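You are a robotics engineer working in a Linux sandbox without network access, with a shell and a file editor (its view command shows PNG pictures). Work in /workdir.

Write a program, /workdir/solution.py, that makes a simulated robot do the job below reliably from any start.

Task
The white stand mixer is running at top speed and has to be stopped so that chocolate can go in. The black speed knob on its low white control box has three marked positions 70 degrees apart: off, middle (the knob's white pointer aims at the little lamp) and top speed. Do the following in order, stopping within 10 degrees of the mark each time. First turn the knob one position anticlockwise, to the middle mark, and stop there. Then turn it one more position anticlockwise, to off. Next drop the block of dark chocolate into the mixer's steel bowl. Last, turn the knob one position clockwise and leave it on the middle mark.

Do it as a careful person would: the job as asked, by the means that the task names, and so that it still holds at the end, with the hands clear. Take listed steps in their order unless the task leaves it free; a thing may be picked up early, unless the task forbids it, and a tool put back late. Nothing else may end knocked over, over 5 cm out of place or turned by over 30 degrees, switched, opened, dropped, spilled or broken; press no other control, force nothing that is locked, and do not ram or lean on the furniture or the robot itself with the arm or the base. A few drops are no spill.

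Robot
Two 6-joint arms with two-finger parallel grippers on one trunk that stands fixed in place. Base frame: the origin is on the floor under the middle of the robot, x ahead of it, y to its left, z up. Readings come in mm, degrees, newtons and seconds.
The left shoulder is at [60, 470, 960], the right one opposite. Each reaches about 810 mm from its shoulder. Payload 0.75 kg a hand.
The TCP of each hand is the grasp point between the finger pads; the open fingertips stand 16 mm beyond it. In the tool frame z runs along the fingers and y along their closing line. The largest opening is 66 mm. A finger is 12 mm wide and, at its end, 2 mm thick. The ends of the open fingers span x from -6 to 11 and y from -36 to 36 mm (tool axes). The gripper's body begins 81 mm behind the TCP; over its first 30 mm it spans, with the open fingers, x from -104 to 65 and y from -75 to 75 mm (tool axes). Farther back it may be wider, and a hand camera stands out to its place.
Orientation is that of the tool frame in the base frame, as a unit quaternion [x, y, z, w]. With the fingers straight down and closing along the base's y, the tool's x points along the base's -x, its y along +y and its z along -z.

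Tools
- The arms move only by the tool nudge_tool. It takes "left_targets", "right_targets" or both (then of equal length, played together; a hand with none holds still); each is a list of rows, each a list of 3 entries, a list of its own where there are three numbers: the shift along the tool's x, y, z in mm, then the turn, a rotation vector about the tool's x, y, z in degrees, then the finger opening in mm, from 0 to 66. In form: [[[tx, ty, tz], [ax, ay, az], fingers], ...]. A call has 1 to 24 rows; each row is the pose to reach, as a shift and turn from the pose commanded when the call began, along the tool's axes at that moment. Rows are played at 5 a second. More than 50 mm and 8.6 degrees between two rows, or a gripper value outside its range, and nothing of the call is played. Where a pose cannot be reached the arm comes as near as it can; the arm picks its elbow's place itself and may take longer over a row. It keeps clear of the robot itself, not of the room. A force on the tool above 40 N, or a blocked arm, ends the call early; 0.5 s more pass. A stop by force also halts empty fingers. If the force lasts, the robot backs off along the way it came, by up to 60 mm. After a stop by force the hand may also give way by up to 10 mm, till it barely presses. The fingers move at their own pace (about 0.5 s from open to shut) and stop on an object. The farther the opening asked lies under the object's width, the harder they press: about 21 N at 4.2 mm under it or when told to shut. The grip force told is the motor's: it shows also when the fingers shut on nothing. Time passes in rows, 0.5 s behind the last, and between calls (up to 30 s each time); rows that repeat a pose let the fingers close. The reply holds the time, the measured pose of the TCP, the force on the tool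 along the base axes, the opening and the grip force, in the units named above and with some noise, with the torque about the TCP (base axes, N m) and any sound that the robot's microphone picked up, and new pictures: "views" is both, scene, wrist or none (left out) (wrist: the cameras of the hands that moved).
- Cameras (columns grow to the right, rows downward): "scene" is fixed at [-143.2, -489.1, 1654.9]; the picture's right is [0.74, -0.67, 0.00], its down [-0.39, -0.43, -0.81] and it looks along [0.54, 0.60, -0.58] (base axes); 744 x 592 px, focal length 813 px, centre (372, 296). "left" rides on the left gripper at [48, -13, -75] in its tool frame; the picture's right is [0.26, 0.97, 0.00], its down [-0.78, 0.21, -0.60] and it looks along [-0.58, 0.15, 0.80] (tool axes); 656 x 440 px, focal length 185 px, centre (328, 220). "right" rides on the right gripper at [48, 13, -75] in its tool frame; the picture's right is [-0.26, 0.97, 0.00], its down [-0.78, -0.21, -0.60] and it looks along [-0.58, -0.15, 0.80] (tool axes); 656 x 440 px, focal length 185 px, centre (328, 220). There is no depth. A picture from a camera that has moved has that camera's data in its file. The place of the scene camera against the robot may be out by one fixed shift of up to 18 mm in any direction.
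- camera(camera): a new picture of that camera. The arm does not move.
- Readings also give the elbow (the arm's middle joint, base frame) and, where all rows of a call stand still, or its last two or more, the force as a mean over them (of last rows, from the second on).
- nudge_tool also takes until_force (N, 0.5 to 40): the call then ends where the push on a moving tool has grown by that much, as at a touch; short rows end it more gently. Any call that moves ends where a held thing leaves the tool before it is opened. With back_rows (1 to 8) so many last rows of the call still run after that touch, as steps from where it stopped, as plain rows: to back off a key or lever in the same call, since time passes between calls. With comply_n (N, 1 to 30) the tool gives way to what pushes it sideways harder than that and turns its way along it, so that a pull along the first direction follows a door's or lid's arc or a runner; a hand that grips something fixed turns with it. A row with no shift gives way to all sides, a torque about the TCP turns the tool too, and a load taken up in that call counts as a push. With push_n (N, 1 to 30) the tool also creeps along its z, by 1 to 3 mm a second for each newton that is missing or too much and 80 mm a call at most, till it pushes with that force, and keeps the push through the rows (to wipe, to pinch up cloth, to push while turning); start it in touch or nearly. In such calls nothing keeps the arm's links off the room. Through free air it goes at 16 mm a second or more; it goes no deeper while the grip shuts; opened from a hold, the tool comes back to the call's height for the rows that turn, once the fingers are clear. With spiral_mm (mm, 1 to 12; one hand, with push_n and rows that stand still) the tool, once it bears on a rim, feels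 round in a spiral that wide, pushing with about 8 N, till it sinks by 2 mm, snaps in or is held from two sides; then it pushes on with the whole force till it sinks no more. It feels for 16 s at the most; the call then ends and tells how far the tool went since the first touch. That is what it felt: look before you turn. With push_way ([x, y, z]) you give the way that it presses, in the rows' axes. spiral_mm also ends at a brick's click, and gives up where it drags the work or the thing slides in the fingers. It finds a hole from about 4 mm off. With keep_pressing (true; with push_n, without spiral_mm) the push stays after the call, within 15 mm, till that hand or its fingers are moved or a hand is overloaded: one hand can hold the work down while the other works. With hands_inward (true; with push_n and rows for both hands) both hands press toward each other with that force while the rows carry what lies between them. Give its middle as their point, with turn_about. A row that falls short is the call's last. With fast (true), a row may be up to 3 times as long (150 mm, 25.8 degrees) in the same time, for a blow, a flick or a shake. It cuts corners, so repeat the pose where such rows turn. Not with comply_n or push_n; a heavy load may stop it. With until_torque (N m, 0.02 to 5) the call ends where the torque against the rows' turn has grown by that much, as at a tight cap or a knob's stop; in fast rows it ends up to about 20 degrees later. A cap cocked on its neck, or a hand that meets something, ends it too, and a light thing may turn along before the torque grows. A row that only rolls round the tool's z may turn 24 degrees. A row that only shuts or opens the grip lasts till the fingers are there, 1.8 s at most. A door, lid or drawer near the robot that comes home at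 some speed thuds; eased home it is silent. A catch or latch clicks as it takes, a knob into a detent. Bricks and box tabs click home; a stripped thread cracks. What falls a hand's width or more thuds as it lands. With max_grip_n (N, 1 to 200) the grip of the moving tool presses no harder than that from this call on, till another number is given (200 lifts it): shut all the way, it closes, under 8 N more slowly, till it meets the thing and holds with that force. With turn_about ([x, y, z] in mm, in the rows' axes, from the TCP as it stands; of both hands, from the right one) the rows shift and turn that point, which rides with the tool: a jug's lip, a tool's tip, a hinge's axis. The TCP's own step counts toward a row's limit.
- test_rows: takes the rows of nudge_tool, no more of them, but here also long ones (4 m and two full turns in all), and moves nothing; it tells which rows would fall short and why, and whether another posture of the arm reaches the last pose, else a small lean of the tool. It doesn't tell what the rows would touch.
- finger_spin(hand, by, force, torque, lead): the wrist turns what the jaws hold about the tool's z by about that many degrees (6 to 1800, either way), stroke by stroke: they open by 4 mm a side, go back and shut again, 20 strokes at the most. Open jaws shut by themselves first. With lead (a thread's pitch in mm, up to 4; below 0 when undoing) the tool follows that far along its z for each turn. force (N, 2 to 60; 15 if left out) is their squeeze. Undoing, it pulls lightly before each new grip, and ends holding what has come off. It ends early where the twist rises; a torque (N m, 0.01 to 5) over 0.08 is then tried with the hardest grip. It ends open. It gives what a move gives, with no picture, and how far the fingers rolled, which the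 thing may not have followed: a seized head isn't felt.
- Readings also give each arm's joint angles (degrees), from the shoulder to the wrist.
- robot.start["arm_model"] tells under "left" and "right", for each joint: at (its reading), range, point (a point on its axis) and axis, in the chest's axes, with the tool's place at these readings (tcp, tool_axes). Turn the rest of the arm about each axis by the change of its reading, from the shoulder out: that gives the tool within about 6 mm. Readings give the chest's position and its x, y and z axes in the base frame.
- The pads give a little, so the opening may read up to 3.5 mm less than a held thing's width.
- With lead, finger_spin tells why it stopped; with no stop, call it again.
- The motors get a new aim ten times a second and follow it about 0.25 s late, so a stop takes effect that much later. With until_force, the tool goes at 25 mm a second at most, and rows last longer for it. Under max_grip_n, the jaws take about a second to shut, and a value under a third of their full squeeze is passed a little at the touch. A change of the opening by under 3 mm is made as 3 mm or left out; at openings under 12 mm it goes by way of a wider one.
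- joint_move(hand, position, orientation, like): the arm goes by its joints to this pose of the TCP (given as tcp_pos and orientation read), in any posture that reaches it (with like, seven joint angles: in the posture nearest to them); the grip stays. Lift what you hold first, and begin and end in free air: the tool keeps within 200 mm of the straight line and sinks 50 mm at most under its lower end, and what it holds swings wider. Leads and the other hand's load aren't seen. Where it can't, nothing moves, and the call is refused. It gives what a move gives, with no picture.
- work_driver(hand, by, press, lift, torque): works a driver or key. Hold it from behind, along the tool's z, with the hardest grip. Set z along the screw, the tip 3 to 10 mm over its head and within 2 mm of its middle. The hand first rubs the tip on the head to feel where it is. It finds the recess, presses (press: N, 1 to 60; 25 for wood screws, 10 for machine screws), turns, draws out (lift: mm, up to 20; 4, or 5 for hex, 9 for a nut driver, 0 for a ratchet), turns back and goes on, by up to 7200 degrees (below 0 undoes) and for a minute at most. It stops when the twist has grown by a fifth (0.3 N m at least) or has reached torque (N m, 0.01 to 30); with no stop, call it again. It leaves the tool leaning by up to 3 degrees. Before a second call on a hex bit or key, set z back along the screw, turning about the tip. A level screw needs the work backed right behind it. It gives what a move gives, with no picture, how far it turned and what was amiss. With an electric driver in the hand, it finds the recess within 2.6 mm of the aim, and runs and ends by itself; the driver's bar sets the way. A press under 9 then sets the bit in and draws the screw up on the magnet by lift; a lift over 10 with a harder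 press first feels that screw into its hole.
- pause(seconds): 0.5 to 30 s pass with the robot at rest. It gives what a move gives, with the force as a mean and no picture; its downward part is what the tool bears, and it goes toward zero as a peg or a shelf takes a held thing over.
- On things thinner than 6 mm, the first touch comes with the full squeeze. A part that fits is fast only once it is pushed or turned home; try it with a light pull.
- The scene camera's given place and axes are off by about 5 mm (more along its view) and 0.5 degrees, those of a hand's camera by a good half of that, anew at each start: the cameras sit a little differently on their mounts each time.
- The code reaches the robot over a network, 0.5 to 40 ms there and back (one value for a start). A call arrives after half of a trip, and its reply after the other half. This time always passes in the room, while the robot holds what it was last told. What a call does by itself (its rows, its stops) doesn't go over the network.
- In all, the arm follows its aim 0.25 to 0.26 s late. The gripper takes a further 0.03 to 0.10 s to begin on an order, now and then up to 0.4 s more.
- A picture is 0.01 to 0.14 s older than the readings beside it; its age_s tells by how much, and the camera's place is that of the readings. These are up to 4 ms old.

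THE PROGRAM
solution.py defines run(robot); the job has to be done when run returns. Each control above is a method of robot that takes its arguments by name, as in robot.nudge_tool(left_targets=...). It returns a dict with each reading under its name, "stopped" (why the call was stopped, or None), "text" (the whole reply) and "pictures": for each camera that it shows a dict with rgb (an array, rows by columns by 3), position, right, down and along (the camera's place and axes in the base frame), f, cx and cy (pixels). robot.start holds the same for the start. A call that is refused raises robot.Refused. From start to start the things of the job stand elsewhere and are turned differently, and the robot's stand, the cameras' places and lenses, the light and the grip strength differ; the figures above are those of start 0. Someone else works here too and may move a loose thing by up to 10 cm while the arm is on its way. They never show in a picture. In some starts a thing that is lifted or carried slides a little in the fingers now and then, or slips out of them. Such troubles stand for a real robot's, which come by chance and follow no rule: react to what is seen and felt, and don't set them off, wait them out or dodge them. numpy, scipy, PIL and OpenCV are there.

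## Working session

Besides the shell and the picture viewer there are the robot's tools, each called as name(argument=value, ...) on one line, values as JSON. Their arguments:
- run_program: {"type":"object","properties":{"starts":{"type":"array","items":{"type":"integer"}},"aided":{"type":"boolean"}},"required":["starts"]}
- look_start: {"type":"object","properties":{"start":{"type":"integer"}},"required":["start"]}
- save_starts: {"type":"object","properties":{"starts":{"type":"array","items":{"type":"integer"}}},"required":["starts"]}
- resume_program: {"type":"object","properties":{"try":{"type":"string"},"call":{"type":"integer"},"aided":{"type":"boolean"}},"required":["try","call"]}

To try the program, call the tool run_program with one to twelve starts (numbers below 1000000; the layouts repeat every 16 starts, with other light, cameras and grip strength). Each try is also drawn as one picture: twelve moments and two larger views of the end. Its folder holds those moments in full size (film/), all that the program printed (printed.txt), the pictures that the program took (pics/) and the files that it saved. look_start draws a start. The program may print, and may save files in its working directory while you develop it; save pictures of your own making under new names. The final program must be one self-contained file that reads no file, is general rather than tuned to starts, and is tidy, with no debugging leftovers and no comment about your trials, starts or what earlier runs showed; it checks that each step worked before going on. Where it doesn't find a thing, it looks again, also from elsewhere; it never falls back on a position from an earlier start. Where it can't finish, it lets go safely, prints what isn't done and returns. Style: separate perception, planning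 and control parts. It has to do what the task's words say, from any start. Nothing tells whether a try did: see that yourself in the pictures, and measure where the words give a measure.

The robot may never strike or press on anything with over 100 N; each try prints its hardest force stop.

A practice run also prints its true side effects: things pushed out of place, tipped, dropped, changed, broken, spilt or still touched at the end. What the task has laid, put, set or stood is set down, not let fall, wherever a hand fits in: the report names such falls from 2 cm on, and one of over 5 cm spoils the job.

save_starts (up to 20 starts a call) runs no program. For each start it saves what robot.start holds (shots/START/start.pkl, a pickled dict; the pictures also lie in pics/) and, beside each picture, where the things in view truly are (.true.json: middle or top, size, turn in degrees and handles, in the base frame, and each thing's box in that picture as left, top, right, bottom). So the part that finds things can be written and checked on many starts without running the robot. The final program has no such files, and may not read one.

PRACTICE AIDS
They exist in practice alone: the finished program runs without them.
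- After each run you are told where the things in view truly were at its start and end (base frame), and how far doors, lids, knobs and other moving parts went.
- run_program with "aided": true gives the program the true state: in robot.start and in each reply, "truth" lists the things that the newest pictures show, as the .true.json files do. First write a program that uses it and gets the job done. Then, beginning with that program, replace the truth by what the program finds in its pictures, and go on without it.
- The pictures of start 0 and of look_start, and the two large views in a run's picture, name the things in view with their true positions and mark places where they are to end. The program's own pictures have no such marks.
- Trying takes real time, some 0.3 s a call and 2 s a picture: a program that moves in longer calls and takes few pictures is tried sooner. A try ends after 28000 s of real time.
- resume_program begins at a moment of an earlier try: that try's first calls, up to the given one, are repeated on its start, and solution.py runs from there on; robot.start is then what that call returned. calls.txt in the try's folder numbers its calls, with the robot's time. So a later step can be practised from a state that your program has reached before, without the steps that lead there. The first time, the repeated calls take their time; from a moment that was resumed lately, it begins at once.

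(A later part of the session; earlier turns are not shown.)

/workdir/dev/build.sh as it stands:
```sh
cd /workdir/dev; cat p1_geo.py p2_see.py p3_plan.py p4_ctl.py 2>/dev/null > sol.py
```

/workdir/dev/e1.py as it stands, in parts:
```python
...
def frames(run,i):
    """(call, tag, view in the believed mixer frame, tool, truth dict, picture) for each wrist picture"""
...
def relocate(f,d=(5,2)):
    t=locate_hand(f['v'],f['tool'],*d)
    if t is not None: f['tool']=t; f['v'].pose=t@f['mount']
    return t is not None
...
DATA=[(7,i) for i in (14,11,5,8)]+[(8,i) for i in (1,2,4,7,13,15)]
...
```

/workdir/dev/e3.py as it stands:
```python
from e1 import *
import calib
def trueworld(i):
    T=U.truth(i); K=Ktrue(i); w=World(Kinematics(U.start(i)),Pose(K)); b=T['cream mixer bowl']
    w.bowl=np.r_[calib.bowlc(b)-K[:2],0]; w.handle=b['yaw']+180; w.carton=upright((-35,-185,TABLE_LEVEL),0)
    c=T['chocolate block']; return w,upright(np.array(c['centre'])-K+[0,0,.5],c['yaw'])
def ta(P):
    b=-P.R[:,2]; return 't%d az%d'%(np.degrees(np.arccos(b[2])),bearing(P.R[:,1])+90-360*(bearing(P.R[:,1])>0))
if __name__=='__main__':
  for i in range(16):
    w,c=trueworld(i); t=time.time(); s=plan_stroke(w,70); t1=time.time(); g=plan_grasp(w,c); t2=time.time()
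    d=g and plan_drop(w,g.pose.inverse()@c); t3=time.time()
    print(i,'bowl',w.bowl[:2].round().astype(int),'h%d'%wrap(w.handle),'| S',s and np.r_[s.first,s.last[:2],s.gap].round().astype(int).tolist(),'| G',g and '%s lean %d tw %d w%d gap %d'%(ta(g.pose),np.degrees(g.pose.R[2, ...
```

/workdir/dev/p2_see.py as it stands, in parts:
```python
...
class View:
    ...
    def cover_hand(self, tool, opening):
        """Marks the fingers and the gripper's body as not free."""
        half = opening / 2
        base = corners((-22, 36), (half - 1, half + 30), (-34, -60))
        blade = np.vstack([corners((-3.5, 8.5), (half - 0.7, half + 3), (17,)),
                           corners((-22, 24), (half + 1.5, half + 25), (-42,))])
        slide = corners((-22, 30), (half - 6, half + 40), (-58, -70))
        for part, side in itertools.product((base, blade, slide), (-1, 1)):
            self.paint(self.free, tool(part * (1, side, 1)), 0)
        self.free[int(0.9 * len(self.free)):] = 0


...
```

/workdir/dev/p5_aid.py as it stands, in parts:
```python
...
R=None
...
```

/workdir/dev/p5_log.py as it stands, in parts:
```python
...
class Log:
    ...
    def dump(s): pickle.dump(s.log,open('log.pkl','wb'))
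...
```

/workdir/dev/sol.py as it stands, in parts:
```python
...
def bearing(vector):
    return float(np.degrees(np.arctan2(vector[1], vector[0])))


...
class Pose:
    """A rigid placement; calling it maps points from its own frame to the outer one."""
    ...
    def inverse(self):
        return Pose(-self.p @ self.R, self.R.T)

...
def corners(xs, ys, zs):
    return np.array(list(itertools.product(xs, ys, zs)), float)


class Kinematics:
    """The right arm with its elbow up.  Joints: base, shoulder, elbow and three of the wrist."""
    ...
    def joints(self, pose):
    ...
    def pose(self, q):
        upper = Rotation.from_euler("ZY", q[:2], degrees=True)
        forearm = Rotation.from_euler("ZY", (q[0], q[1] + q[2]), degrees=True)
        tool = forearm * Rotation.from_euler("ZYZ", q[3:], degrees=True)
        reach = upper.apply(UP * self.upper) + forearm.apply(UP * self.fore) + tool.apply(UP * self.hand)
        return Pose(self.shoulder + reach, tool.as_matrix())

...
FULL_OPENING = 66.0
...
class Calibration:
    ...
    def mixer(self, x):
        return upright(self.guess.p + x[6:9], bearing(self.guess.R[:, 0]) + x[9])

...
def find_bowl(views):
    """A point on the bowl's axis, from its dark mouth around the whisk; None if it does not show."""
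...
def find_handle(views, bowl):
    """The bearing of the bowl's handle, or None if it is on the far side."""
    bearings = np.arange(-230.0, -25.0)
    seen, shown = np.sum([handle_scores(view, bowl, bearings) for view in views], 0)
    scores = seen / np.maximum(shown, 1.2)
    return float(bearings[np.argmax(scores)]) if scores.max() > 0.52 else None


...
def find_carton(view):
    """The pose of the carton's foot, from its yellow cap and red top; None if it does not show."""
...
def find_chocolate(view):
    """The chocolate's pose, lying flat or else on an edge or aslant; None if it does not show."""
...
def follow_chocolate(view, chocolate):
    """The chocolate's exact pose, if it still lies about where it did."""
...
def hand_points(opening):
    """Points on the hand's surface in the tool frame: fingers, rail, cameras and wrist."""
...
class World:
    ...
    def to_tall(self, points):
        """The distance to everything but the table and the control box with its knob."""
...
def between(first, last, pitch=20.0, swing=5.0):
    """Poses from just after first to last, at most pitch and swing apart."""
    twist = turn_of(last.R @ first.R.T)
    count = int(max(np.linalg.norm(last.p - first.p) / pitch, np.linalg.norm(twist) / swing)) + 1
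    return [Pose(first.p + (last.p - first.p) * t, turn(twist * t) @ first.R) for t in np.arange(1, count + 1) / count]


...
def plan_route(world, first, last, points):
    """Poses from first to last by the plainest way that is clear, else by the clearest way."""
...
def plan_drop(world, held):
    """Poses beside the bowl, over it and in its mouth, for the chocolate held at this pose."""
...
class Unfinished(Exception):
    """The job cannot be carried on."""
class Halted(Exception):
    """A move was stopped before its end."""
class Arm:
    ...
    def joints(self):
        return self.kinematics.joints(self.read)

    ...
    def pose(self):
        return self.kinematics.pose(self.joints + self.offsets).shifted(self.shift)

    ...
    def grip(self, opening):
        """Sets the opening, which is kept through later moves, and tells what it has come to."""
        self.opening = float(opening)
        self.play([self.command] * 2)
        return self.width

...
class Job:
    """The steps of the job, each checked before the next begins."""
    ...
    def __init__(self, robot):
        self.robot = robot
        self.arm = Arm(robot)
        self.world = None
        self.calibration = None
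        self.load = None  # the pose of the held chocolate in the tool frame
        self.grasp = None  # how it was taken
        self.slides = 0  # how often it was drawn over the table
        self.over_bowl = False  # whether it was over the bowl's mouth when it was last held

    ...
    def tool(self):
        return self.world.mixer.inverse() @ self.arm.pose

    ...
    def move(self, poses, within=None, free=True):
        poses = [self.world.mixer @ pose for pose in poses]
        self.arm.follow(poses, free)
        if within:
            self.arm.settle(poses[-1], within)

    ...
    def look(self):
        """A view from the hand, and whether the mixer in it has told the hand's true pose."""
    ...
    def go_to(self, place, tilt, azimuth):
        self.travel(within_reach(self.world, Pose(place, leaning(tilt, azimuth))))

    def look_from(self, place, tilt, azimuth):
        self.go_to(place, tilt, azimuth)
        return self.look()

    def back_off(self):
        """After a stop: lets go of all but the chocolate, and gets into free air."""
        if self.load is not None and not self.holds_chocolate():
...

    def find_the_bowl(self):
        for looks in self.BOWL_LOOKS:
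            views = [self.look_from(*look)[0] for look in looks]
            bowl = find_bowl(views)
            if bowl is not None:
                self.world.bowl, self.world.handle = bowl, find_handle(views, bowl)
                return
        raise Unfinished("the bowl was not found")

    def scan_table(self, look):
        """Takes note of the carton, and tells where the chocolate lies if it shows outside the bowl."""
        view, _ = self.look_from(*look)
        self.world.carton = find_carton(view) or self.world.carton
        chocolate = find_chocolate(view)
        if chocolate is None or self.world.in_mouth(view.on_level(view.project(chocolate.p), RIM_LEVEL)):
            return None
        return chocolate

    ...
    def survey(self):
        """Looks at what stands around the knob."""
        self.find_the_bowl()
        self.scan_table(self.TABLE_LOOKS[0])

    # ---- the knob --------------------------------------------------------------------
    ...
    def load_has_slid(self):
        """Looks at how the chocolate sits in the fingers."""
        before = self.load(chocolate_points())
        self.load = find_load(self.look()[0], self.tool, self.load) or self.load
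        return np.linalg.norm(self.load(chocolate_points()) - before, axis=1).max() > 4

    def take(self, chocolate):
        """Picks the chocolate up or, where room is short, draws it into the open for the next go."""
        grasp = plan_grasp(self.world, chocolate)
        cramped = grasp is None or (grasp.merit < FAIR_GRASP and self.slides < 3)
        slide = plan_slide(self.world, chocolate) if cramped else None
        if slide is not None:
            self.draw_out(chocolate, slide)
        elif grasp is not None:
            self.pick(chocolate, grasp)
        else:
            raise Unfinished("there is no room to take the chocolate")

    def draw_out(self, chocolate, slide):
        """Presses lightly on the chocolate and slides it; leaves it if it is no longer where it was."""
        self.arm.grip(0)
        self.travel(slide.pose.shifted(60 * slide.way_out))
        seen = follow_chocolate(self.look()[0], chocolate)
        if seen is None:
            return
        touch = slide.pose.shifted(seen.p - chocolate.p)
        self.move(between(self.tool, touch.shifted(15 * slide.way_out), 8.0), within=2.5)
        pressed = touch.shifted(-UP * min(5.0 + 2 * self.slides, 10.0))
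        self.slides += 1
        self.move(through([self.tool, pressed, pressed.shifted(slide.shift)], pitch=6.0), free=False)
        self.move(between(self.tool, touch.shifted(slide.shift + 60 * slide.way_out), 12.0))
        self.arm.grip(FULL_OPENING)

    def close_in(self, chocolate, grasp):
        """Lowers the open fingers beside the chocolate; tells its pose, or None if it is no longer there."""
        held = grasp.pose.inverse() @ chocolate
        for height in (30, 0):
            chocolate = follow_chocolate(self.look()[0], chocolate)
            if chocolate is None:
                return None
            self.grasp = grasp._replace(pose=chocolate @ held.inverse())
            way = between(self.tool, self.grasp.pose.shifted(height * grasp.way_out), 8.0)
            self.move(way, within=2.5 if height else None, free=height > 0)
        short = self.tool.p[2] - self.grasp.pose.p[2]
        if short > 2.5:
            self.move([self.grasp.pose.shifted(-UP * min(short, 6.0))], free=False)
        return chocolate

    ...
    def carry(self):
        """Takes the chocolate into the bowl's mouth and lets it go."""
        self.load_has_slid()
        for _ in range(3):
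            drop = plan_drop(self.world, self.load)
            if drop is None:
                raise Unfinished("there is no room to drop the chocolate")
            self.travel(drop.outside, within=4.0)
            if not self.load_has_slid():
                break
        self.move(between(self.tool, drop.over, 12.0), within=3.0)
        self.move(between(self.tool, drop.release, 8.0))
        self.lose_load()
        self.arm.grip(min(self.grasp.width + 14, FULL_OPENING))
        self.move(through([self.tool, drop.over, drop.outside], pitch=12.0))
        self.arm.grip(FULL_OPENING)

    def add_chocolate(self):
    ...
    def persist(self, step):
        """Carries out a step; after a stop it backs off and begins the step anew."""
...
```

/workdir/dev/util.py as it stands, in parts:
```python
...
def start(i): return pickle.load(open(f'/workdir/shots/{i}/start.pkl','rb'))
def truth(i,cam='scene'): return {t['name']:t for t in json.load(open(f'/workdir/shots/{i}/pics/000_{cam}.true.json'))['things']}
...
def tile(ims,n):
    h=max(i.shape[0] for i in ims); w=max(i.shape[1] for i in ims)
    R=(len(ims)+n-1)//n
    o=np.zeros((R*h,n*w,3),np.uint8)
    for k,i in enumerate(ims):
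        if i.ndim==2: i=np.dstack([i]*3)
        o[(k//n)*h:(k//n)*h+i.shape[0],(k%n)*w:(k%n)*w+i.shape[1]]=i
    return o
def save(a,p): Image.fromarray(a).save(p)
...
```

View /workdir/dev/tmp.png

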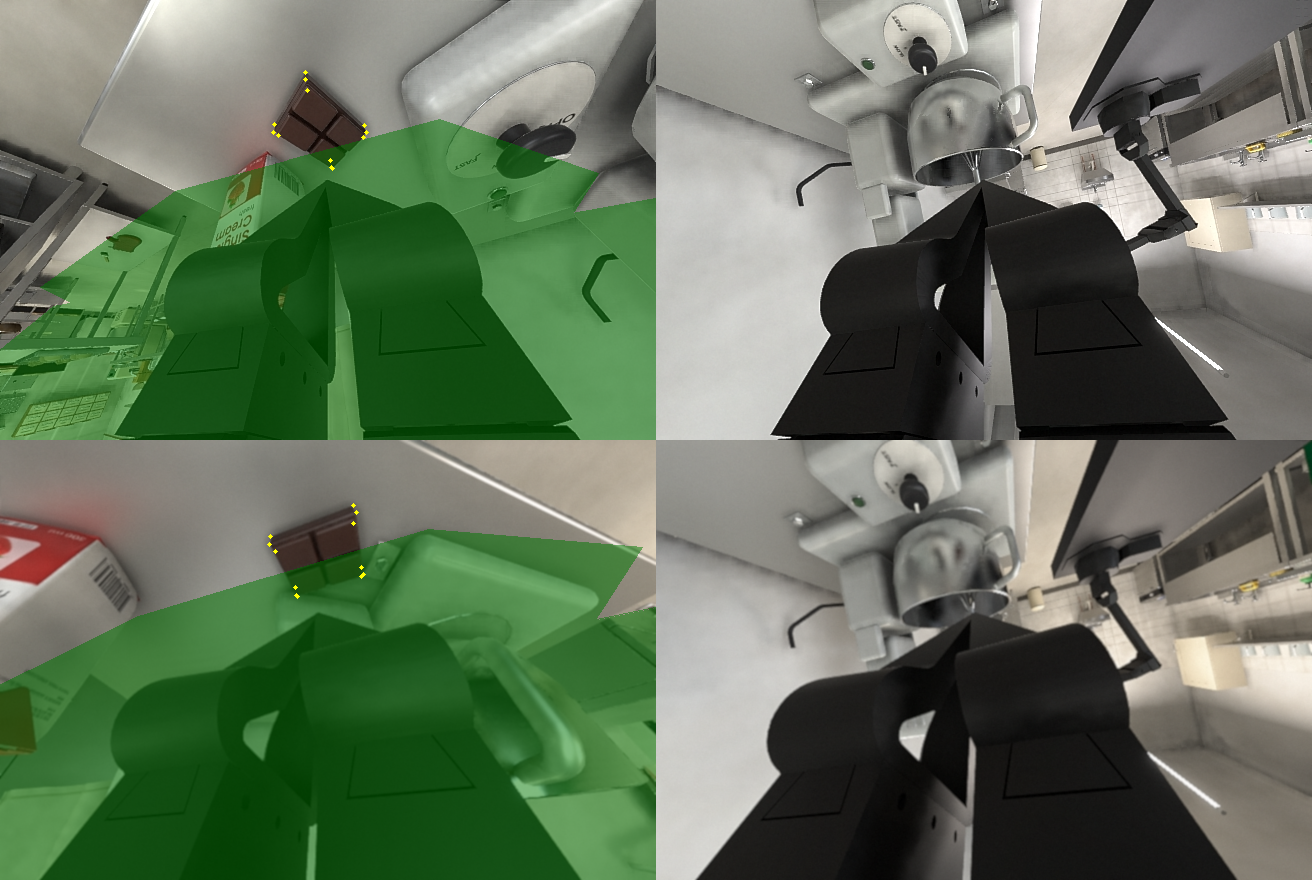

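```bash
cd /workdir/dev; python3 - <<'E'
s=open('p2_see.py').read()
old=s[s.index("        base = corners((-22, 36)"):s.index("        for part, side in itertools.product((base, blade, slide)")]
new='''        blade = np.vstack([corners((-3.5, 8.5), (half - 0.7, half + 3), (17,)),
                           corners((-20, 21), (half + 1.5, half + 24), (-42,))])
        knuckle = np.vstack([corners((-20, x), (half + 1, half + 27), (z,)) for x, z in ((22, -40), (30, -49), (32, -60))])
        slide = corners((-22, 30), (half - 6, half + 29), (-58, -70))
'''
s=s.replace(old,new).replace("itertools.product((base, blade, slide)","itertools.product((blade, knuckle, slide)")
open('p2_see.py','w').write(s)
E
sh build.sh; cat > e28.py <<'E'
from e3 import *
ims=[]
for i,tag,j in ((37,'draw_out',0),(45,'draw_out',0),(36,'carry',0),(43,'make_stroke',1),(40,'scan_table',0),(46,'read_pointer',0)):
    f=[f for f in frames(12,i) if f['tag']==tag][j]
    im=(255*(f['pic']['rgb']/255.)**0.6).astype(np.uint8); cs,_=cv2.findContours((f['v'].free==0).astype(np.uint8),cv2.RETR_LIST,cv2.CHAIN_APPROX_NONE); cv2.drawContours(im,cs,-1,(0,255,0),1)
    ims.append(im)
U.save(U.tile(ims,2),'tmp.png')
E
python3 e28.py
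```

```text
(no output)
```

View /workdir/dev/tmp.png

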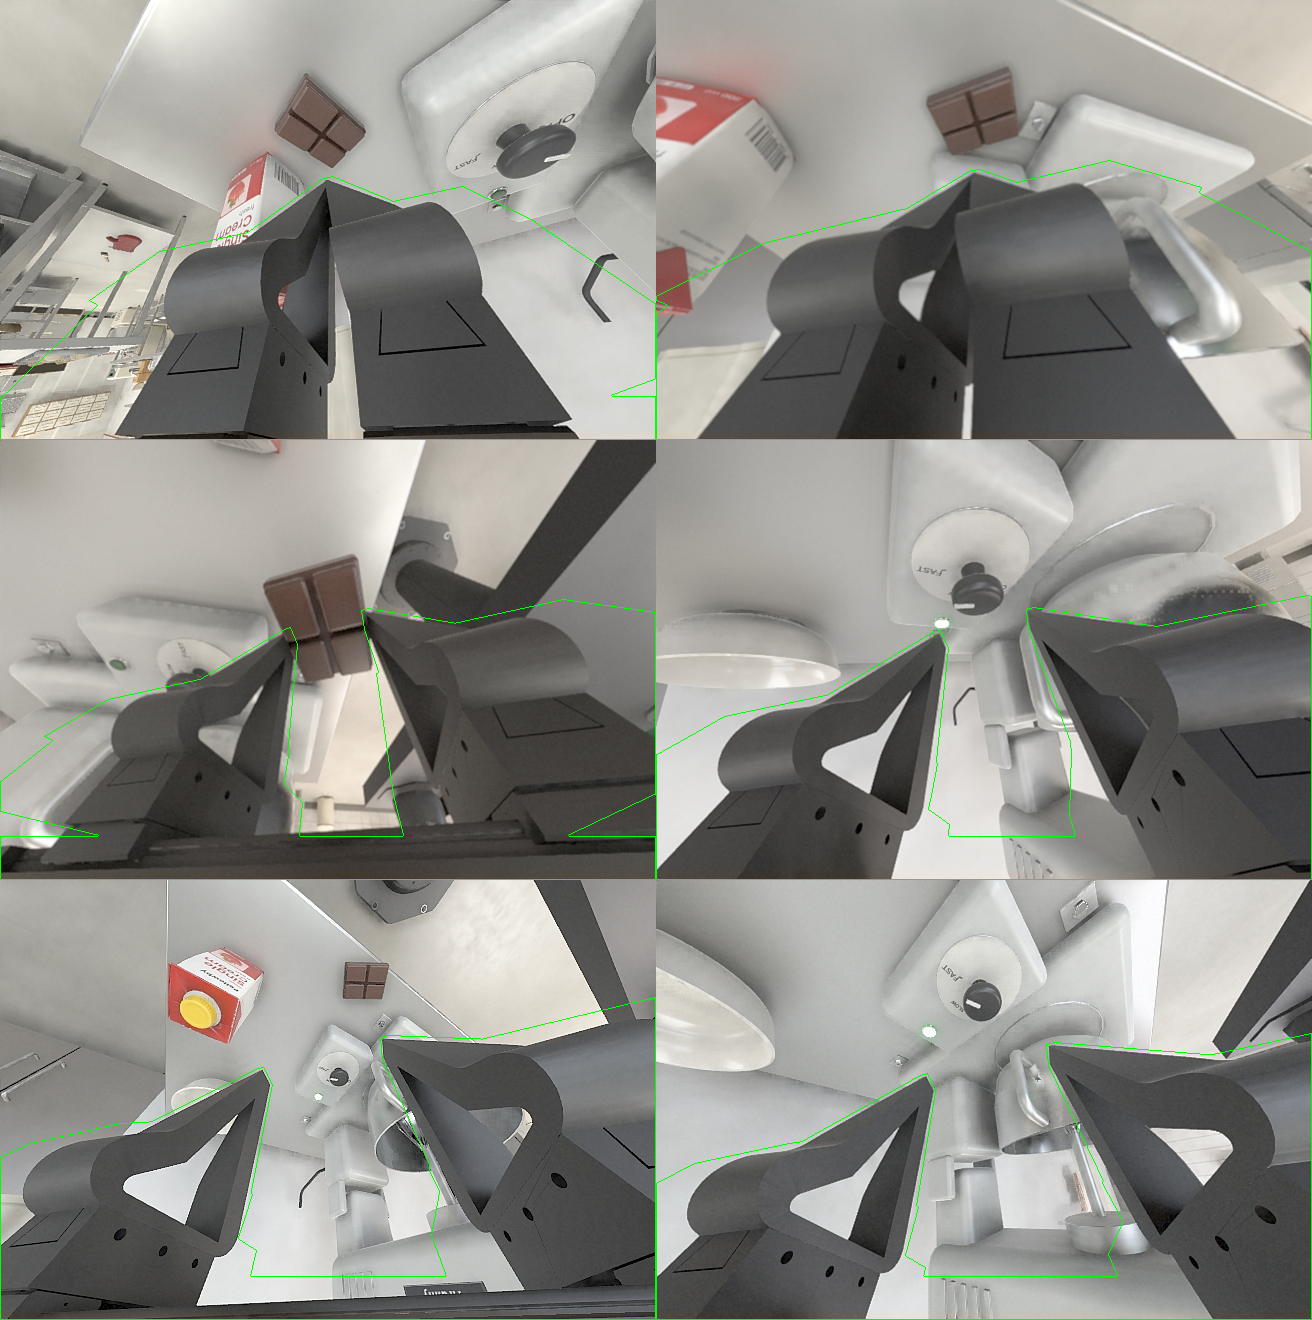

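```bash
cd /workdir/dev; python3 - <<'E'
s=open('p4_ctl.py').read()
def rep(a,b):
    global s
    assert s.count(a)==1,a
    s=s.replace(a,b)
rep('''        self.go_to(place, tilt, azimuth)
        return self.look()
''','''        self.go_to(place, tilt, azimuth)
        if self.arm.opening < FULL_OPENING:
            self.arm.grip(FULL_OPENING)
        return self.look()[0]
''')
rep('''    def find_the_bowl(self):
        for looks in self.BOWL_LOOKS:
            views = [self.look_from(*look)[0] for look in looks]
            bowl = find_bowl(views)
            if bowl is not None:
                self.world.bowl, self.world.handle = bowl, find_handle(views, bowl)
                return
        raise Unfinished("the bowl was not found")
''','''    def find_the_bowl(self):
        """Takes note of where the bowl and its handle are, and tells whether it showed."""
        for looks in self.BOWL_LOOKS:
            views = [self.look_from(*look) for look in looks]
            bowl = find_bowl(views)
            if bowl is not None:
                self.world.bowl, self.world.handle = bowl, find_handle(views, bowl)
                return True
        return False
''')
rep("view, _ = self.look_from(*look)","view = self.look_from(*look)")
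rep('''        self.find_the_bowl()
        self.scan_table(self.TABLE_LOOKS[0])
''','''        if not self.find_the_bowl():
            raise Unfinished("the bowl was not found")
        self.scan_table(self.TABLE_LOOKS[0])
''')
rep('''        self.slides = 0 ''','''        self.places = []  # where it was found at each go
        self.slides = 0 ''')
rep('''    def take(self, chocolate):
        """Picks the chocolate up or, where room is short, draws it into the open for the next go."""
''','''    def sight_chocolate(self, chocolate):
        """Its exact pose, or None if it does not show there; a place that it was twice found at is trusted."""
        unmoved = len(self.places) > 1 and np.linalg.norm(self.places[-1] - self.places[-2]) < 6
        return follow_chocolate(self.look()[0], chocolate) or (chocolate if unmoved else None)

    def take(self, chocolate):
        """Picks the chocolate up or, where room is short, draws it into the open for the next go."""
        self.places.append(chocolate.p)
''')
rep("seen = follow_chocolate(self.look()[0], chocolate)","seen = self.sight_chocolate(chocolate)")
rep("            chocolate = follow_chocolate(self.look()[0], chocolate)\n","            chocolate = self.sight_chocolate(chocolate)\n")
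rep('''slide.way_out), 12.0))
        self.arm.grip(FULL_OPENING)
''','''slide.way_out), 12.0))
''')
rep('''drop.outside], pitch=12.0))
        self.arm.grip(FULL_OPENING)
''','''drop.outside], pitch=12.0))
''')
open('p4_ctl.py','w').write(s)
E
sh build.sh; cat sol.py p5_log.py > ../solution.py; cat > e29.py <<'E'
from e3 import *
import sys
# carton / chocolate / bowl estimates from each look of a run
for i in map(int,sys.argv[2:]):
    F=[f for f in frames(int(sys.argv[1]),i) if f['tag'] in('scan_table','draw_out')]; s=''; c=None
    for f in F:
        ok=relocate(f,(2.5,1))
        if f['tag']=='draw_out': r=follow_chocolate(f['v'],c); s+=' follow%s'%(r and (r.p-c.p).round().astype(int)); continue
        k=find_carton(f['v']); c=find_chocolate(f['v'])
        s+=' | %s%s k%s c%s'%('' if ok else '!',f['tool'].p[:2].round(-1).astype(int),k and np.r_[k.p[:2]-(-35,-185),(bearing(k.R[:,0])+45)%90-45].round().astype(int),c and c.p[:2].round().astype(int))
    print(i,s)
E
python3 e29.py 12 36 37 39 45 47 43 40 46
```

```text
36  | [-100  -90] k[-1  0  0] c[-75 -70] | [-90 -90] k[-1 -1  0] c[-76 -70] follow[ 0  2 -2] | [-160  -40] k[-2  0 -1] c[-105  -81] | ![ -60 -190] k[-1 -1  0] cNone | [ -70 -100] k[-3 -1 -1] cNone | [-90 -90] k[-1 -1  0] cNone | [-160  -40] k[-2  0  0] cNone
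37  | [-100  -90] k[-2  0  0] c[ -53 -106] | [-100  -90] k[-1  0  0] c[ -52 -106] follow[0 1 0]
39  | [-100  -90] k[-1  0  1] c[ -65 -104] | [-100 -100] k[-1  0  0] c[ -64 -104] follow[ 1  0 -1] | [-160  -40] k[-2  1  0] c[-106  -61] | ![ -60 -190] k[-1 -1 -1] cNone | [ -70 -110] k[-2 -1  0] cNone | [-100 -100] k[-1  0  0] cNone | [-170  -40] k[-1  0  0] cNone
45  | [-100  -90] k[-4  0 -1] c[-85 -14] | [-100  -90] k[-2 -1  0] c[-85 -15] follow[ 0  0 -1]
47  | [-100  -90] k[-2 -1  0] c[-105  -20] | [-100  -90] k[-1 -1  0] c[-104  -21] follow[ 0 -2 -1] | [-150  -20] k[ 0 -1  0] c[-102  -84] | ![ -60 -190] k[-1 -1 -1] cNone | [-20 -60] kNone cNone | [-90 -90] k[-2 -1  0] cNone | [-150  -20] k[ 0 -1  0] cNone
43  | [-100  -90] k[-1 -1  1] c[-117  -26] | [-100  -90] k[-1 -1  1] c[-117  -26] | [-150  -20] k[ 0 -1  1] cNone | ![ -60 -190] k[-1  0  0] cNone | [-40 -80] kNone cNone | [-100  -90] k[-1 -1  0] cNone
40  | [-100  -90] k[-1  0  1] c[-124  -32] | [-90 -90] k[-1  1  1] c[-123  -32] | [-150  -20] k[0 1 1] cNone | ![ -60 -190] k[ 0 -1  1] cNone | [-40 -80] kNone cNone | [-100  -90] k[-1  1  1] cNone
46  | [-100  -90] k[-2  0  0] c[-115 -127] | [-100  -90] k[-2  0  0] c[-114 -127] | [-150  -20] k[-4  2  0] cNone | ![ -60 -190] k[-1 -1 -1] cNone | [-50 -80] kNone cNone | [-100  -90] k[-2  0  0] cNone
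```

run_program(starts=[53,61,48,49,50,51,54,57,58,60])

```text
start 53: the program ran to its end; ended at 174 s after 108 calls; force stops 0; side effects: none; picture: runs/013_start53/film.png
truly, at the start (base frame, mm): cream mixer speed dial middle [520.0, -25.0, 928.0], turned to 140.0 degrees (shut 0.0, open 140.0); chocolate block middle [468.0, -131.0, 868.0], turned 17.0 degrees; cream mixer bowl middle [506.0, 115.0, 958.0], turned 29.0 degrees; lid middle [485.0, -210.0, 991.0], turned -90.0 degrees; single cream carton middle [485.0, -210.0, 926.0], turned -90.0 degrees; cream mixer whisk middle [515.0, 130.0, 962.0], turned to 9889.7 degrees (shut 0.0, open 360.0)
truly, at the end (base frame, mm): cream mixer speed dial middle [520.0, -25.0, 928.0], turned to 72.4 degrees (shut 0.0, open 140.0); chocolate block middle [542.0, 114.0, 902.0], turned -42.0 degrees; cream mixer bowl middle [506.0, 115.0, 958.0], turned 29.0 degrees; lid middle [485.0, -210.0, 991.0], turned -90.0 degrees; single cream carton middle [485.0, -210.0, 926.0], turned -90.0 degrees; cream mixer head middle [601.0, 130.0, 1169.0], turned to -0.0 degrees (shut 0.0, open 58.0); cream mixer whisk middle [515.0, 130.0, 962.0], turned to 78418.6 degrees (shut 0.0, open 360.0); cream dish middle [725.0, -190.0, 891.0], turned -90.0 degrees
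truly, parts that move: cream mixer speed dial turns from 0 (shut) to 140 (open) degrees: 140 at the start, 2.4 to 140 on the way, 72.4 at the end; cream mixer whisk turns from 0 (shut) to 360 (open) degrees: 9889.7 at the start, 9889.7 to 78418.6 on the way, 78418.6 at the end; cream mixer head turns from 0 (shut) to 58 (open) degrees: -0 at the start, -0 to -0 on the way, -0 at the end
-71 1 2 68 slide pick 68 -2

start 61: the program ran to its end; ended at 175 s after 106 calls; force stops 0; side effects: none; picture: runs/013_start61/film.png
truly, at the start (base frame, mm): cream mixer speed dial middle [470.0, -75.0, 928.0], turned to 140.0 degrees (shut 0.0, open 140.0); chocolate block middle [385.0, -91.0, 868.0], turned -58.0 degrees; cream mixer bowl middle [472.0, 65.0, 958.0], turned 32.0 degrees; lid middle [435.0, -260.0, 991.0], turned -90.0 degrees; single cream carton middle [435.0, -260.0, 926.0], turned -90.0 degrees
truly, at the end (base frame, mm): cream mixer speed dial middle [470.0, -75.0, 928.0], turned to 71.6 degrees (shut 0.0, open 140.0); chocolate block middle [516.0, 87.0, 902.0], turned -129.0 degrees; cream mixer bowl middle [472.0, 65.0, 958.0], turned 32.0 degrees; lid middle [435.0, -260.0, 991.0], turned -90.0 degrees; single cream carton middle [435.0, -260.0, 926.0], turned -90.0 degrees; cream mixer head middle [551.0, 80.0, 1169.0], turned to -0.0 degrees (shut 0.0, open 58.0); cream mixer whisk middle [465.0, 80.0, 962.0], turned to 78169.2 degrees (shut 0.0, open 360.0); cream dish middle [675.0, -240.0, 891.0], turned -90.0 degrees
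truly, parts that move: cream mixer speed dial turns from 0 (shut) to 140 (open) degrees: 140 at the start, 1.2 to 140 on the way, 71.6 at the end; cream mixer head turns from 0 (shut) to 58 (open) degrees: -0 at the start, -0 to -0 on the way, -0 at the end; cream mixer whisk turns from 0 (shut) to 360 (open) degrees: 21196.1 at the start, 21196.1 to 78169.2 on the way, 78169.2 at the end
-70 -1 0 69 slide pick 69 -1

start 48: the program ran to its end; ended at 143 s after 90 calls; force stops 0; side effects: none; picture: runs/013_start48/film.png
truly, at the start (base frame, mm): cream mixer speed dial middle [520.0, -75.0, 928.0], turned to 140.0 degrees (shut 0.0, open 140.0); chocolate block middle [409.0, -128.0, 868.0], turned -89.0 degrees; cream mixer bowl middle [504.0, 93.0, 958.0], turned -106.0 degrees; lid middle [485.0, -260.0, 991.0], turned -90.0 degrees; single cream carton middle [485.0, -260.0, 926.0], turned -90.0 degrees
truly, at the end (base frame, mm): cream mixer speed dial middle [520.0, -75.0, 928.0], turned to 71.6 degrees (shut 0.0, open 140.0); chocolate block middle [482.0, 47.0, 902.0], turned -110.0 degrees; cream mixer bowl middle [504.0, 93.0, 958.0], turned -106.0 degrees; lid middle [485.0, -260.0, 991.0], turned -90.0 degrees; single cream carton middle [485.0, -260.0, 926.0], turned -90.0 degrees; cream mixer head middle [601.0, 80.0, 1169.0], turned to -0.0 degrees (shut 0.0, open 58.0); cream mixer whisk middle [515.0, 80.0, 962.0], turned to 78890.6 degrees (shut 0.0, open 360.0); cream dish middle [725.0, -240.0, 891.0], turned -90.0 degrees
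truly, parts that move: cream mixer speed dial turns from 0 (shut) to 140 (open) degrees: 140 at the start, 2.1 to 140 on the way, 71.6 at the end; cream mixer head turns from 0 (shut) to 58 (open) degrees: -0 at the start, -0 to -0 on the way, -0 at the end; cream mixer whisk turns from 0 (shut) to 360 (open) degrees: 21054.6 at the start, 21054.6 to 78890.6 on the way, 78890.6 at the end
-71 -0 1 68 pick 68 -2

start 49: the program ran to its end; ended at 137 s after 90 calls; force stops 0; side effects: none; picture: runs/013_start49/film.png
truly, at the start (base frame, mm): cream mixer speed dial middle [470.0, -125.0, 928.0], turned to 140.0 degrees (shut 0.0, open 140.0); chocolate block middle [394.0, -206.0, 868.0], turned 25.0 degrees; cream mixer bowl middle [466.0, 36.0, 958.0], turned -111.0 degrees; lid middle [435.0, -310.0, 991.0], turned -90.0 degrees; single cream carton middle [435.0, -310.0, 926.0], turned -90.0 degrees; cream mixer head middle [551.0, 30.0, 1169.0], turned to -0.0 degrees (shut 0.0, open 58.0); cream mixer whisk middle [465.0, 30.0, 962.0], turned to 10186.9 degrees (shut 0.0, open 360.0)
truly, at the end (base frame, mm): cream mixer speed dial middle [470.0, -125.0, 928.0], turned to 69.3 degrees (shut 0.0, open 140.0); cream mixer bowl middle [466.0, 34.0, 958.0], turned -110.0 degrees; lid middle [435.0, -310.0, 991.0], turned -90.0 degrees; single cream carton middle [435.0, -310.0, 926.0], turned -90.0 degrees; cream mixer head middle [551.0, 30.0, 1169.0], turned to -0.0 degrees (shut 0.0, open 58.0); cream mixer whisk middle [465.0, 30.0, 962.0], turned to 73572.5 degrees (shut 0.0, open 360.0); cream dish middle [675.0, -290.0, 891.0], turned -90.0 degrees
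truly, parts that move: cream mixer speed dial turns from 0 (shut) to 140 (open) degrees: 140 at the start, 2.3 to 140 on the way, 69.3 at the end; cream mixer head turns from 0 (shut) to 58 (open) degrees: -0 at the start, -0 to -0 on the way, -0 at the end; cream mixer whisk turns from 0 (shut) to 360 (open) degrees: 10186.9 at the start, 10186.9 to 73572.5 on the way, 73572.5 at the end
-70 -1 -1 68 pick 67 -1

start 50: the program ran to its end; ended at 203 s after 119 calls; force stops 0; side effects: none; picture: runs/013_start50/film.png
truly, at the start (base frame, mm): cream mixer speed dial middle [470.0, -125.0, 928.0], turned to 140.0 degrees (shut 0.0, open 140.0); chocolate block middle [358.0, -197.0, 868.0], turned -84.0 degrees; cream mixer bowl middle [482.0, 27.0, 958.0], turned 130.0 degrees; lid middle [435.0, -310.0, 991.0], turned -90.0 degrees; cream mixer head middle [551.0, 30.0, 1169.0], turned to -0.0 degrees (shut 0.0, open 58.0); single cream carton middle [435.0, -310.0, 926.0], turned -90.0 degrees; cream mixer whisk middle [465.0, 30.0, 962.0], turned to 10356.7 degrees (shut 0.0, open 360.0)
truly, at the end (base frame, mm): cream mixer speed dial middle [470.0, -125.0, 928.0], turned to 70.1 degrees (shut 0.0, open 140.0); chocolate block middle [436.0, 29.0, 902.0], turned 26.0 degrees; cream mixer bowl middle [481.0, 27.0, 958.0], turned 130.0 degrees; lid middle [435.0, -310.0, 991.0], turned -90.0 degrees; single cream carton middle [435.0, -310.0, 926.0], turned -90.0 degrees; cream mixer head middle [551.0, 30.0, 1169.0], turned to -0.0 degrees (shut 0.0, open 58.0); cream mixer whisk middle [465.0, 30.0, 962.0], turned to 78333.2 degrees (shut 0.0, open 360.0); cream dish middle [675.0, -290.0, 891.0], turned -90.0 degrees
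truly, parts that move: cream mixer speed dial turns from 0 (shut) to 140 (open) degrees: 140 at the start, 1.3 to 140 on the way, 70.1 at the end; cream mixer head turns from 0 (shut) to 58 (open) degrees: -0 at the start, -0 to -0 on the way, -0 at the end; cream mixer whisk turns from 0 (shut) to 360 (open) degrees: 10356.7 at the start, 10356.7 to 78333.2 on the way, 78333.2 at the end
-70 0 1 69 nopick slide pick 68 -0

start 51: the program ran to its end; ended at 147 s after 98 calls; force stops 0; side effects: none; picture: runs/013_start51/film.png
truly, at the start (base frame, mm): cream mixer speed dial middle [520.0, -75.0, 928.0], turned to 140.0 degrees (shut 0.0, open 140.0); chocolate block middle [415.0, -152.0, 868.0], turned 170.0 degrees; cream mixer bowl middle [485.0, 95.0, 958.0], turned -73.0 degrees; lid middle [485.0, -260.0, 991.0], turned -90.0 degrees; single cream carton middle [485.0, -260.0, 926.0], turned -90.0 degrees
truly, at the end (base frame, mm): cream mixer speed dial middle [520.0, -75.0, 928.0], turned to 69.8 degrees (shut 0.0, open 140.0); cream mixer bowl middle [485.0, 95.0, 958.0], turned -73.0 degrees; lid middle [485.0, -260.0, 991.0], turned -90.0 degrees; single cream carton middle [485.0, -260.0, 926.0], turned -90.0 degrees; cream mixer head middle [601.0, 80.0, 1169.0], turned to -0.0 degrees (shut 0.0, open 58.0); cream mixer whisk middle [515.0, 80.0, 962.0], turned to 78997.5 degrees (shut 0.0, open 360.0); cream dish middle [725.0, -240.0, 891.0], turned -90.0 degrees
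truly, parts that move: cream mixer speed dial turns from 0 (shut) to 140 (open) degrees: 140 at the start, 2.2 to 140 on the way, 69.8 at the end; cream mixer head turns from 0 (shut) to 58 (open) degrees: -0 at the start, -0 to -0 on the way, -0 at the end; cream mixer whisk turns from 0 (shut) to 360 (open) degrees: 21394.2 at the start, 21394.2 to 78997.5 on the way, 78997.5 at the end
-71 0 0 68 pick 68 0

start 54: the program ran to its end; ended at 168 s after 110 calls; force stops 0; side effects: none; picture: runs/013_start54/film.png
truly, at the start (base frame, mm): cream mixer speed dial middle [520.0, -125.0, 928.0], turned to 140.0 degrees (shut 0.0, open 140.0); chocolate block middle [388.0, -230.0, 868.0], turned -63.0 degrees; cream mixer bowl middle [524.0, 35.0, 958.0], turned -37.0 degrees; lid middle [485.0, -310.0, 991.0], turned -90.0 degrees; single cream carton middle [485.0, -310.0, 926.0], turned -90.0 degrees; cream mixer head middle [601.0, 30.0, 1169.0], turned to -0.0 degrees (shut 0.0, open 58.0); cream mixer whisk middle [515.0, 30.0, 962.0], turned to 10285.9 degrees (shut 0.0, open 360.0)
truly, at the end (base frame, mm): cream mixer speed dial middle [520.0, -125.0, 928.0], turned to 70.6 degrees (shut 0.0, open 140.0); cream mixer bowl middle [524.0, 34.0, 958.0], turned -37.0 degrees; lid middle [485.0, -310.0, 991.0], turned -90.0 degrees; single cream carton middle [485.0, -310.0, 926.0], turned -90.0 degrees; cream mixer head middle [601.0, 30.0, 1169.0], turned to -0.0 degrees (shut 0.0, open 58.0); cream mixer whisk middle [515.0, 30.0, 962.0], turned to 79894.2 degrees (shut 0.0, open 360.0); cream dish middle [725.0, -290.0, 891.0], turned -90.0 degrees
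truly, parts that move: cream mixer speed dial turns from 0 (shut) to 140 (open) degrees: 140 at the start, 2.8 to 140 on the way, 70.6 at the end; cream mixer head turns from 0 (shut) to 58 (open) degrees: -0 at the start, -0 to -0 on the way, -0 at the end; cream mixer whisk turns from 0 (shut) to 360 (open) degrees: 10285.9 at the start, 10285.9 to 79894.2 on the way, 79894.2 at the end
-71 1 1 67 nopick pick 68 -1

start 57: the program ran to its end; ended at 193 s after 121 calls; force stops 0; side effects: none; picture: runs/013_start57/film.png
truly, at the start (base frame, mm): cream mixer speed dial middle [470.0, -125.0, 928.0], turned to 140.0 degrees (shut 0.0, open 140.0); chocolate block middle [388.0, -232.0, 868.0], turned -154.0 degrees; cream mixer bowl middle [481.0, 44.0, 958.0], turned -103.0 degrees; lid middle [435.0, -310.0, 991.0], turned -90.0 degrees; cream mixer head middle [551.0, 30.0, 1169.0], turned to -0.0 degrees (shut 0.0, open 58.0); single cream carton middle [435.0, -310.0, 926.0], turned -90.0 degrees; cream mixer whisk middle [465.0, 30.0, 962.0], turned to 10356.7 degrees (shut 0.0, open 360.0)
truly, at the end (base frame, mm): cream mixer speed dial middle [470.0, -125.0, 928.0], turned to 68.7 degrees (shut 0.0, open 140.0); chocolate block middle [503.0, 32.0, 902.0], turned -126.0 degrees; cream mixer bowl middle [481.0, 44.0, 958.0], turned -103.0 degrees; lid middle [435.0, -310.0, 991.0], turned -90.0 degrees; single cream carton middle [435.0, -310.0, 926.0], turned -90.0 degrees; cream mixer head middle [551.0, 30.0, 1169.0], turned to -0.0 degrees (shut 0.0, open 58.0); cream mixer whisk middle [465.0, 30.0, 962.0], turned to 75080.3 degrees (shut 0.0, open 360.0); cream dish middle [675.0, -290.0, 891.0], turned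 -90.0 degrees
truly, parts that move: cream mixer speed dial turns from 0 (shut) to 140 (open) degrees: 140 at the start, 2.9 to 140 on the way, 68.7 at the end; cream mixer head turns from 0 (shut) to 58 (open) degrees: -0 at the start, -0 to -0 on the way, -0 at the end; cream mixer whisk turns from 0 (shut) to 360 (open) degrees: 10356.7 at the start, 10356.7 to 75080.3 on the way, 75080.3 at the end
-71 1 0 68 nopick slide pick 67 1

start 58: the program ran to its end; ended at 139 s after 90 calls; force stops 0; side effects: none; picture: runs/013_start58/film.png
truly, at the start (base frame, mm): cream mixer speed dial middle [470.0, -25.0, 928.0], turned to 140.0 degrees (shut 0.0, open 140.0); chocolate block middle [345.0, -83.0, 868.0], turned -69.0 degrees; cream mixer bowl middle [454.0, 115.0, 958.0], turned -14.0 degrees; lid middle [435.0, -210.0, 991.0], turned -90.0 degrees; single cream carton middle [435.0, -210.0, 926.0], turned -90.0 degrees; cream mixer head middle [551.0, 130.0, 1169.0], turned to -0.0 degrees (shut 0.0, open 58.0); cream mixer whisk middle [465.0, 130.0, 962.0], turned to 9889.7 degrees (shut 0.0, open 360.0)
truly, at the end (base frame, mm): cream mixer speed dial middle [470.0, -25.0, 928.0], turned to 70.7 degrees (shut 0.0, open 140.0); cream mixer bowl middle [454.0, 114.0, 958.0], turned -14.0 degrees; lid middle [435.0, -210.0, 991.0], turned -90.0 degrees; single cream carton middle [435.0, -210.0, 926.0], turned -90.0 degrees; cream mixer head middle [551.0, 130.0, 1169.0], turned to -0.0 degrees (shut 0.0, open 58.0); cream mixer whisk middle [465.0, 130.0, 962.0], turned to 78157.4 degrees (shut 0.0, open 360.0); cream dish middle [675.0, -190.0, 891.0], turned -90.0 degrees
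truly, parts that move: cream mixer speed dial turns from 0 (shut) to 140 (open) degrees: 140 at the start, 1.3 to 140 on the way, 70.7 at the end; cream mixer head turns from 0 (shut) to 58 (open) degrees: -0 at the start, -0 to -0 on the way, -0 at the end; cream mixer whisk turns from 0 (shut) to 360 (open) degrees: 9889.7 at the start, 9889.7 to 78157.4 on the way, 78157.4 at the end
-70 -2 -2 69 pick 69 -1

start 60: the program ran to its end; ended at 198 s after 142 calls; force stops 0; side effects: none; picture: runs/013_start60/film.png
truly, at the start (base frame, mm): cream mixer speed dial middle [570.0, -125.0, 928.0], turned to 140.0 degrees (shut 0.0, open 140.0); chocolate block middle [463.0, -178.0, 868.0], turned 95.0 degrees; cream mixer bowl middle [566.0, 20.0, 958.0], turned 55.0 degrees; lid middle [535.0, -310.0, 991.0], turned -90.0 degrees; single cream carton middle [535.0, -310.0, 926.0], turned -90.0 degrees; cream mixer head middle [651.0, 30.0, 1169.0], turned to -0.0 degrees (shut 0.0, open 58.0); cream mixer whisk middle [565.0, 30.0, 962.0], turned to 10285.9 degrees (shut 0.0, open 360.0)
truly, at the end (base frame, mm): cream mixer speed dial middle [570.0, -125.0, 928.0], turned to 71.9 degrees (shut 0.0, open 140.0); chocolate block middle [580.0, -25.0, 921.0], turned -88.0 degrees; cream mixer bowl middle [566.0, 20.0, 958.0], turned 55.0 degrees; lid middle [535.0, -310.0, 991.0], turned -90.0 degrees; single cream carton middle [535.0, -310.0, 926.0], turned -90.0 degrees; cream mixer head middle [651.0, 30.0, 1169.0], turned to -0.0 degrees (shut 0.0, open 58.0); cream mixer whisk middle [565.0, 30.0, 962.0], turned to 113375.6 degrees (shut 0.0, open 360.0); cream dish middle [775.0, -290.0, 891.0], turned -90.0 degrees
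truly, parts that move: cream mixer speed dial turns from 0 (shut) to 140 (open) degrees: 140 at the start, 2.8 to 140 on the way, 71.9 at the end; cream mixer head turns from 0 (shut) to 58 (open) degrees: -0 at the start, -0 to -0 on the way, -0 at the end; cream mixer whisk turns from 0 (shut) to 360 (open) degrees: 10285.9 at the start, 10285.9 to 113376 on the way, 113376 at the end
-69 -36 -2 -1 32 67 nopick pick 68 30 -2
```

```bash
cd /workdir/dev; cat > e30.py <<'E'
from e3 import *
import sys
# true least clearance along the measured ends of moves, by tag, and the largest force readings
run=int(sys.argv[1])
for i in map(int,sys.argv[2:]):
    w,c=trueworld(i%16); L=U.log(run,i); kin=Kinematics(L[0][2]); out={}; F=0; last=[s for *_,s in L if s][-1]; errs=[]; tag=''
    for n,k,o,s in L:
        if n=='nudge_tool' and s['mixer']:
            tag=s['tag']
            t=Pose(*last['mixer']).inverse()@kin.pose(kin.joints(tool(o))+last['off']); g=w.to_tall(t(hand_points(round(o['right_grip_width'])))).min()
            out[tag]=min(out.get(tag,99),g); f=np.linalg.norm(o['right_force'])
            if f>F: F,Ft=f,tag
        if n=='note' and 'err' in k and tag=='carry': errs.append(int(round(np.linalg.norm(k['err']))))
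    print(i,' '.join('%s %d'%(k[:6],v) for k,v in out.items() if v<30),'| F %d %s'%(F,Ft),'| carry err',errs)
E
python3 e30.py 13 53 61 48 49 50 51 54 57 58 60; python3 e30.py 12 36 39 47 43 40 46; python3 - <<'E'
from e3 import *
for run,i in DATA:
    last=None; n_=0; out=[]
    for n,k,o,s in U.log(run,i):
        for t in o.get('truth') or []:
            if t['name']=='cream mixer bowl':
                p=np.r_[t['centre'][:2],t['yaw']]
                if last is not None and np.abs(p-last).max()>0.9: out.append((s['tag'],(p-last).tolist()))
                last=p
    print(run,i,out)
E
```

```text
53 make_s 18 draw_o 17 pick 19 carry 16 | F 34 carry | carry err [2, 2, 2, 3]
61 make_s 22 draw_o 19 carry 11 | F 30 scan_table | carry err [2, 2, 2, 1]
48 read_p 29 make_s 11 pick 28 carry 12 | F 31 make_stroke | carry err [2, 1, 1, 4]
49 make_s 19 pick 18 carry 11 | F 33 make_stroke | carry err [3, 2, 2, 2]
50 draw_o 22 carry 15 | F 30 carry | carry err [2, 3, 5, 4]
51 read_p 26 make_s 13 carry 14 | F 30 make_stroke | carry err [1, 1, 2, 6]
54 make_s 19 pick 15 carry 14 | F 32 scan_table | carry err [2, 3, 3, 3]
57 make_s 18 pick 22 draw_o 15 carry 12 | F 28 carry | carry err [3, 3, 5, 1]
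58 make_s 10 carry 12 | F 32 carry | carry err [3, 1, 2, 3]
60 make_s 20 pick 16 carry 15 | F 33 make_stroke | carry err [1, 3, 1, 2]
36 make_s 27 draw_o 19 pick 28 carry 8 | F 32 read_pointer | carry err [2, 1, 2, 1, 3]
39 find_t 26 read_p 22 make_s 10 draw_o 21 pick 20 carry 12 | F 32 make_stroke | carry err [1, 2, 3, 3]
47 make_s 6 draw_o 27 pick 20 carry 14 | F 39 make_stroke | carry err [2, 2, 1, 3, 4]
43 make_s 14 carry 6 | F 29 make_stroke | carry err [2, 2, 4, 2]
40 read_p 21 make_s 13 pick 15 carry 11 | F 36 carry | carry err [3, 3, 4, 4]
46 make_s 20 carry 10 | F 35 carry | carry err [2, 4, 2, 3]
7 14 [('carry', [-1.0, 1.0, 0.0])]
7 11 []
7 5 []
7 8 [('carry', [-1.0, -1.0, 0.0])]
8 1 [('carry', [0.0, -1.0, 0.0])]
8 2 [('carry', [-1.0, 0.0, 0.0])]
8 4 []
8 7 [('carry', [-1.0, 0.0, 0.0])]
8 13 []
8 15 [('carry', [0.0, 0.0, 1.0])]
```

```bash
cd /workdir/dev; cat > p7_slip.py <<'E'

_carry=Job.carry
def carry(s):
    if not getattr(s,'slipped',0):
        s.slipped=1; rng=np.random.default_rng(int(np.sum(s.robot.start['pictures']['scene']['rgb'])))
        s.load_has_slid(); drop=plan_drop(s.world,s.load)
        route=plan_route(s.world,s.tool,drop.outside,s.points)+between(drop.outside,drop.over,12.)
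        k=rng.integers(1,len(route)-2)
        s.move(route[:k]); print('fall',s.tool(s.load.p).round().astype(int),end=' '); s.arm.grip(52); s.arm.grip(0); raise Halted('slip')
    _carry(s)
Job.carry=carry
_take=Job.take
def take(s,c):
    t=s.robot.truth.get('chocolate block'); print('at',c.p.round().astype(int),'tilt%d'%np.degrees(np.arccos(abs(c.R[2,2]))),'err',(s.world.mixer(c.p)-s.world.mixer.p-(np.array(t['centre'])-np.array(s.robot.truth['cream mixer speed dial']['handles'][0]))).round().astype(int),end=' '); _take(s,c)
Job.take=take
def run(robot):
    r=Log(robot); job=Job(r)
    try:
        for step in (job.find_the_mixer,job.add_chocolate,job.withdraw): job.persist(step)
    except Unfinished as e: print('UNFINISHED',e)
    finally: r.dump()
E
cat sol.py p5_log.py p7_slip.py > ../solution.py
```

```text
(no output)
```

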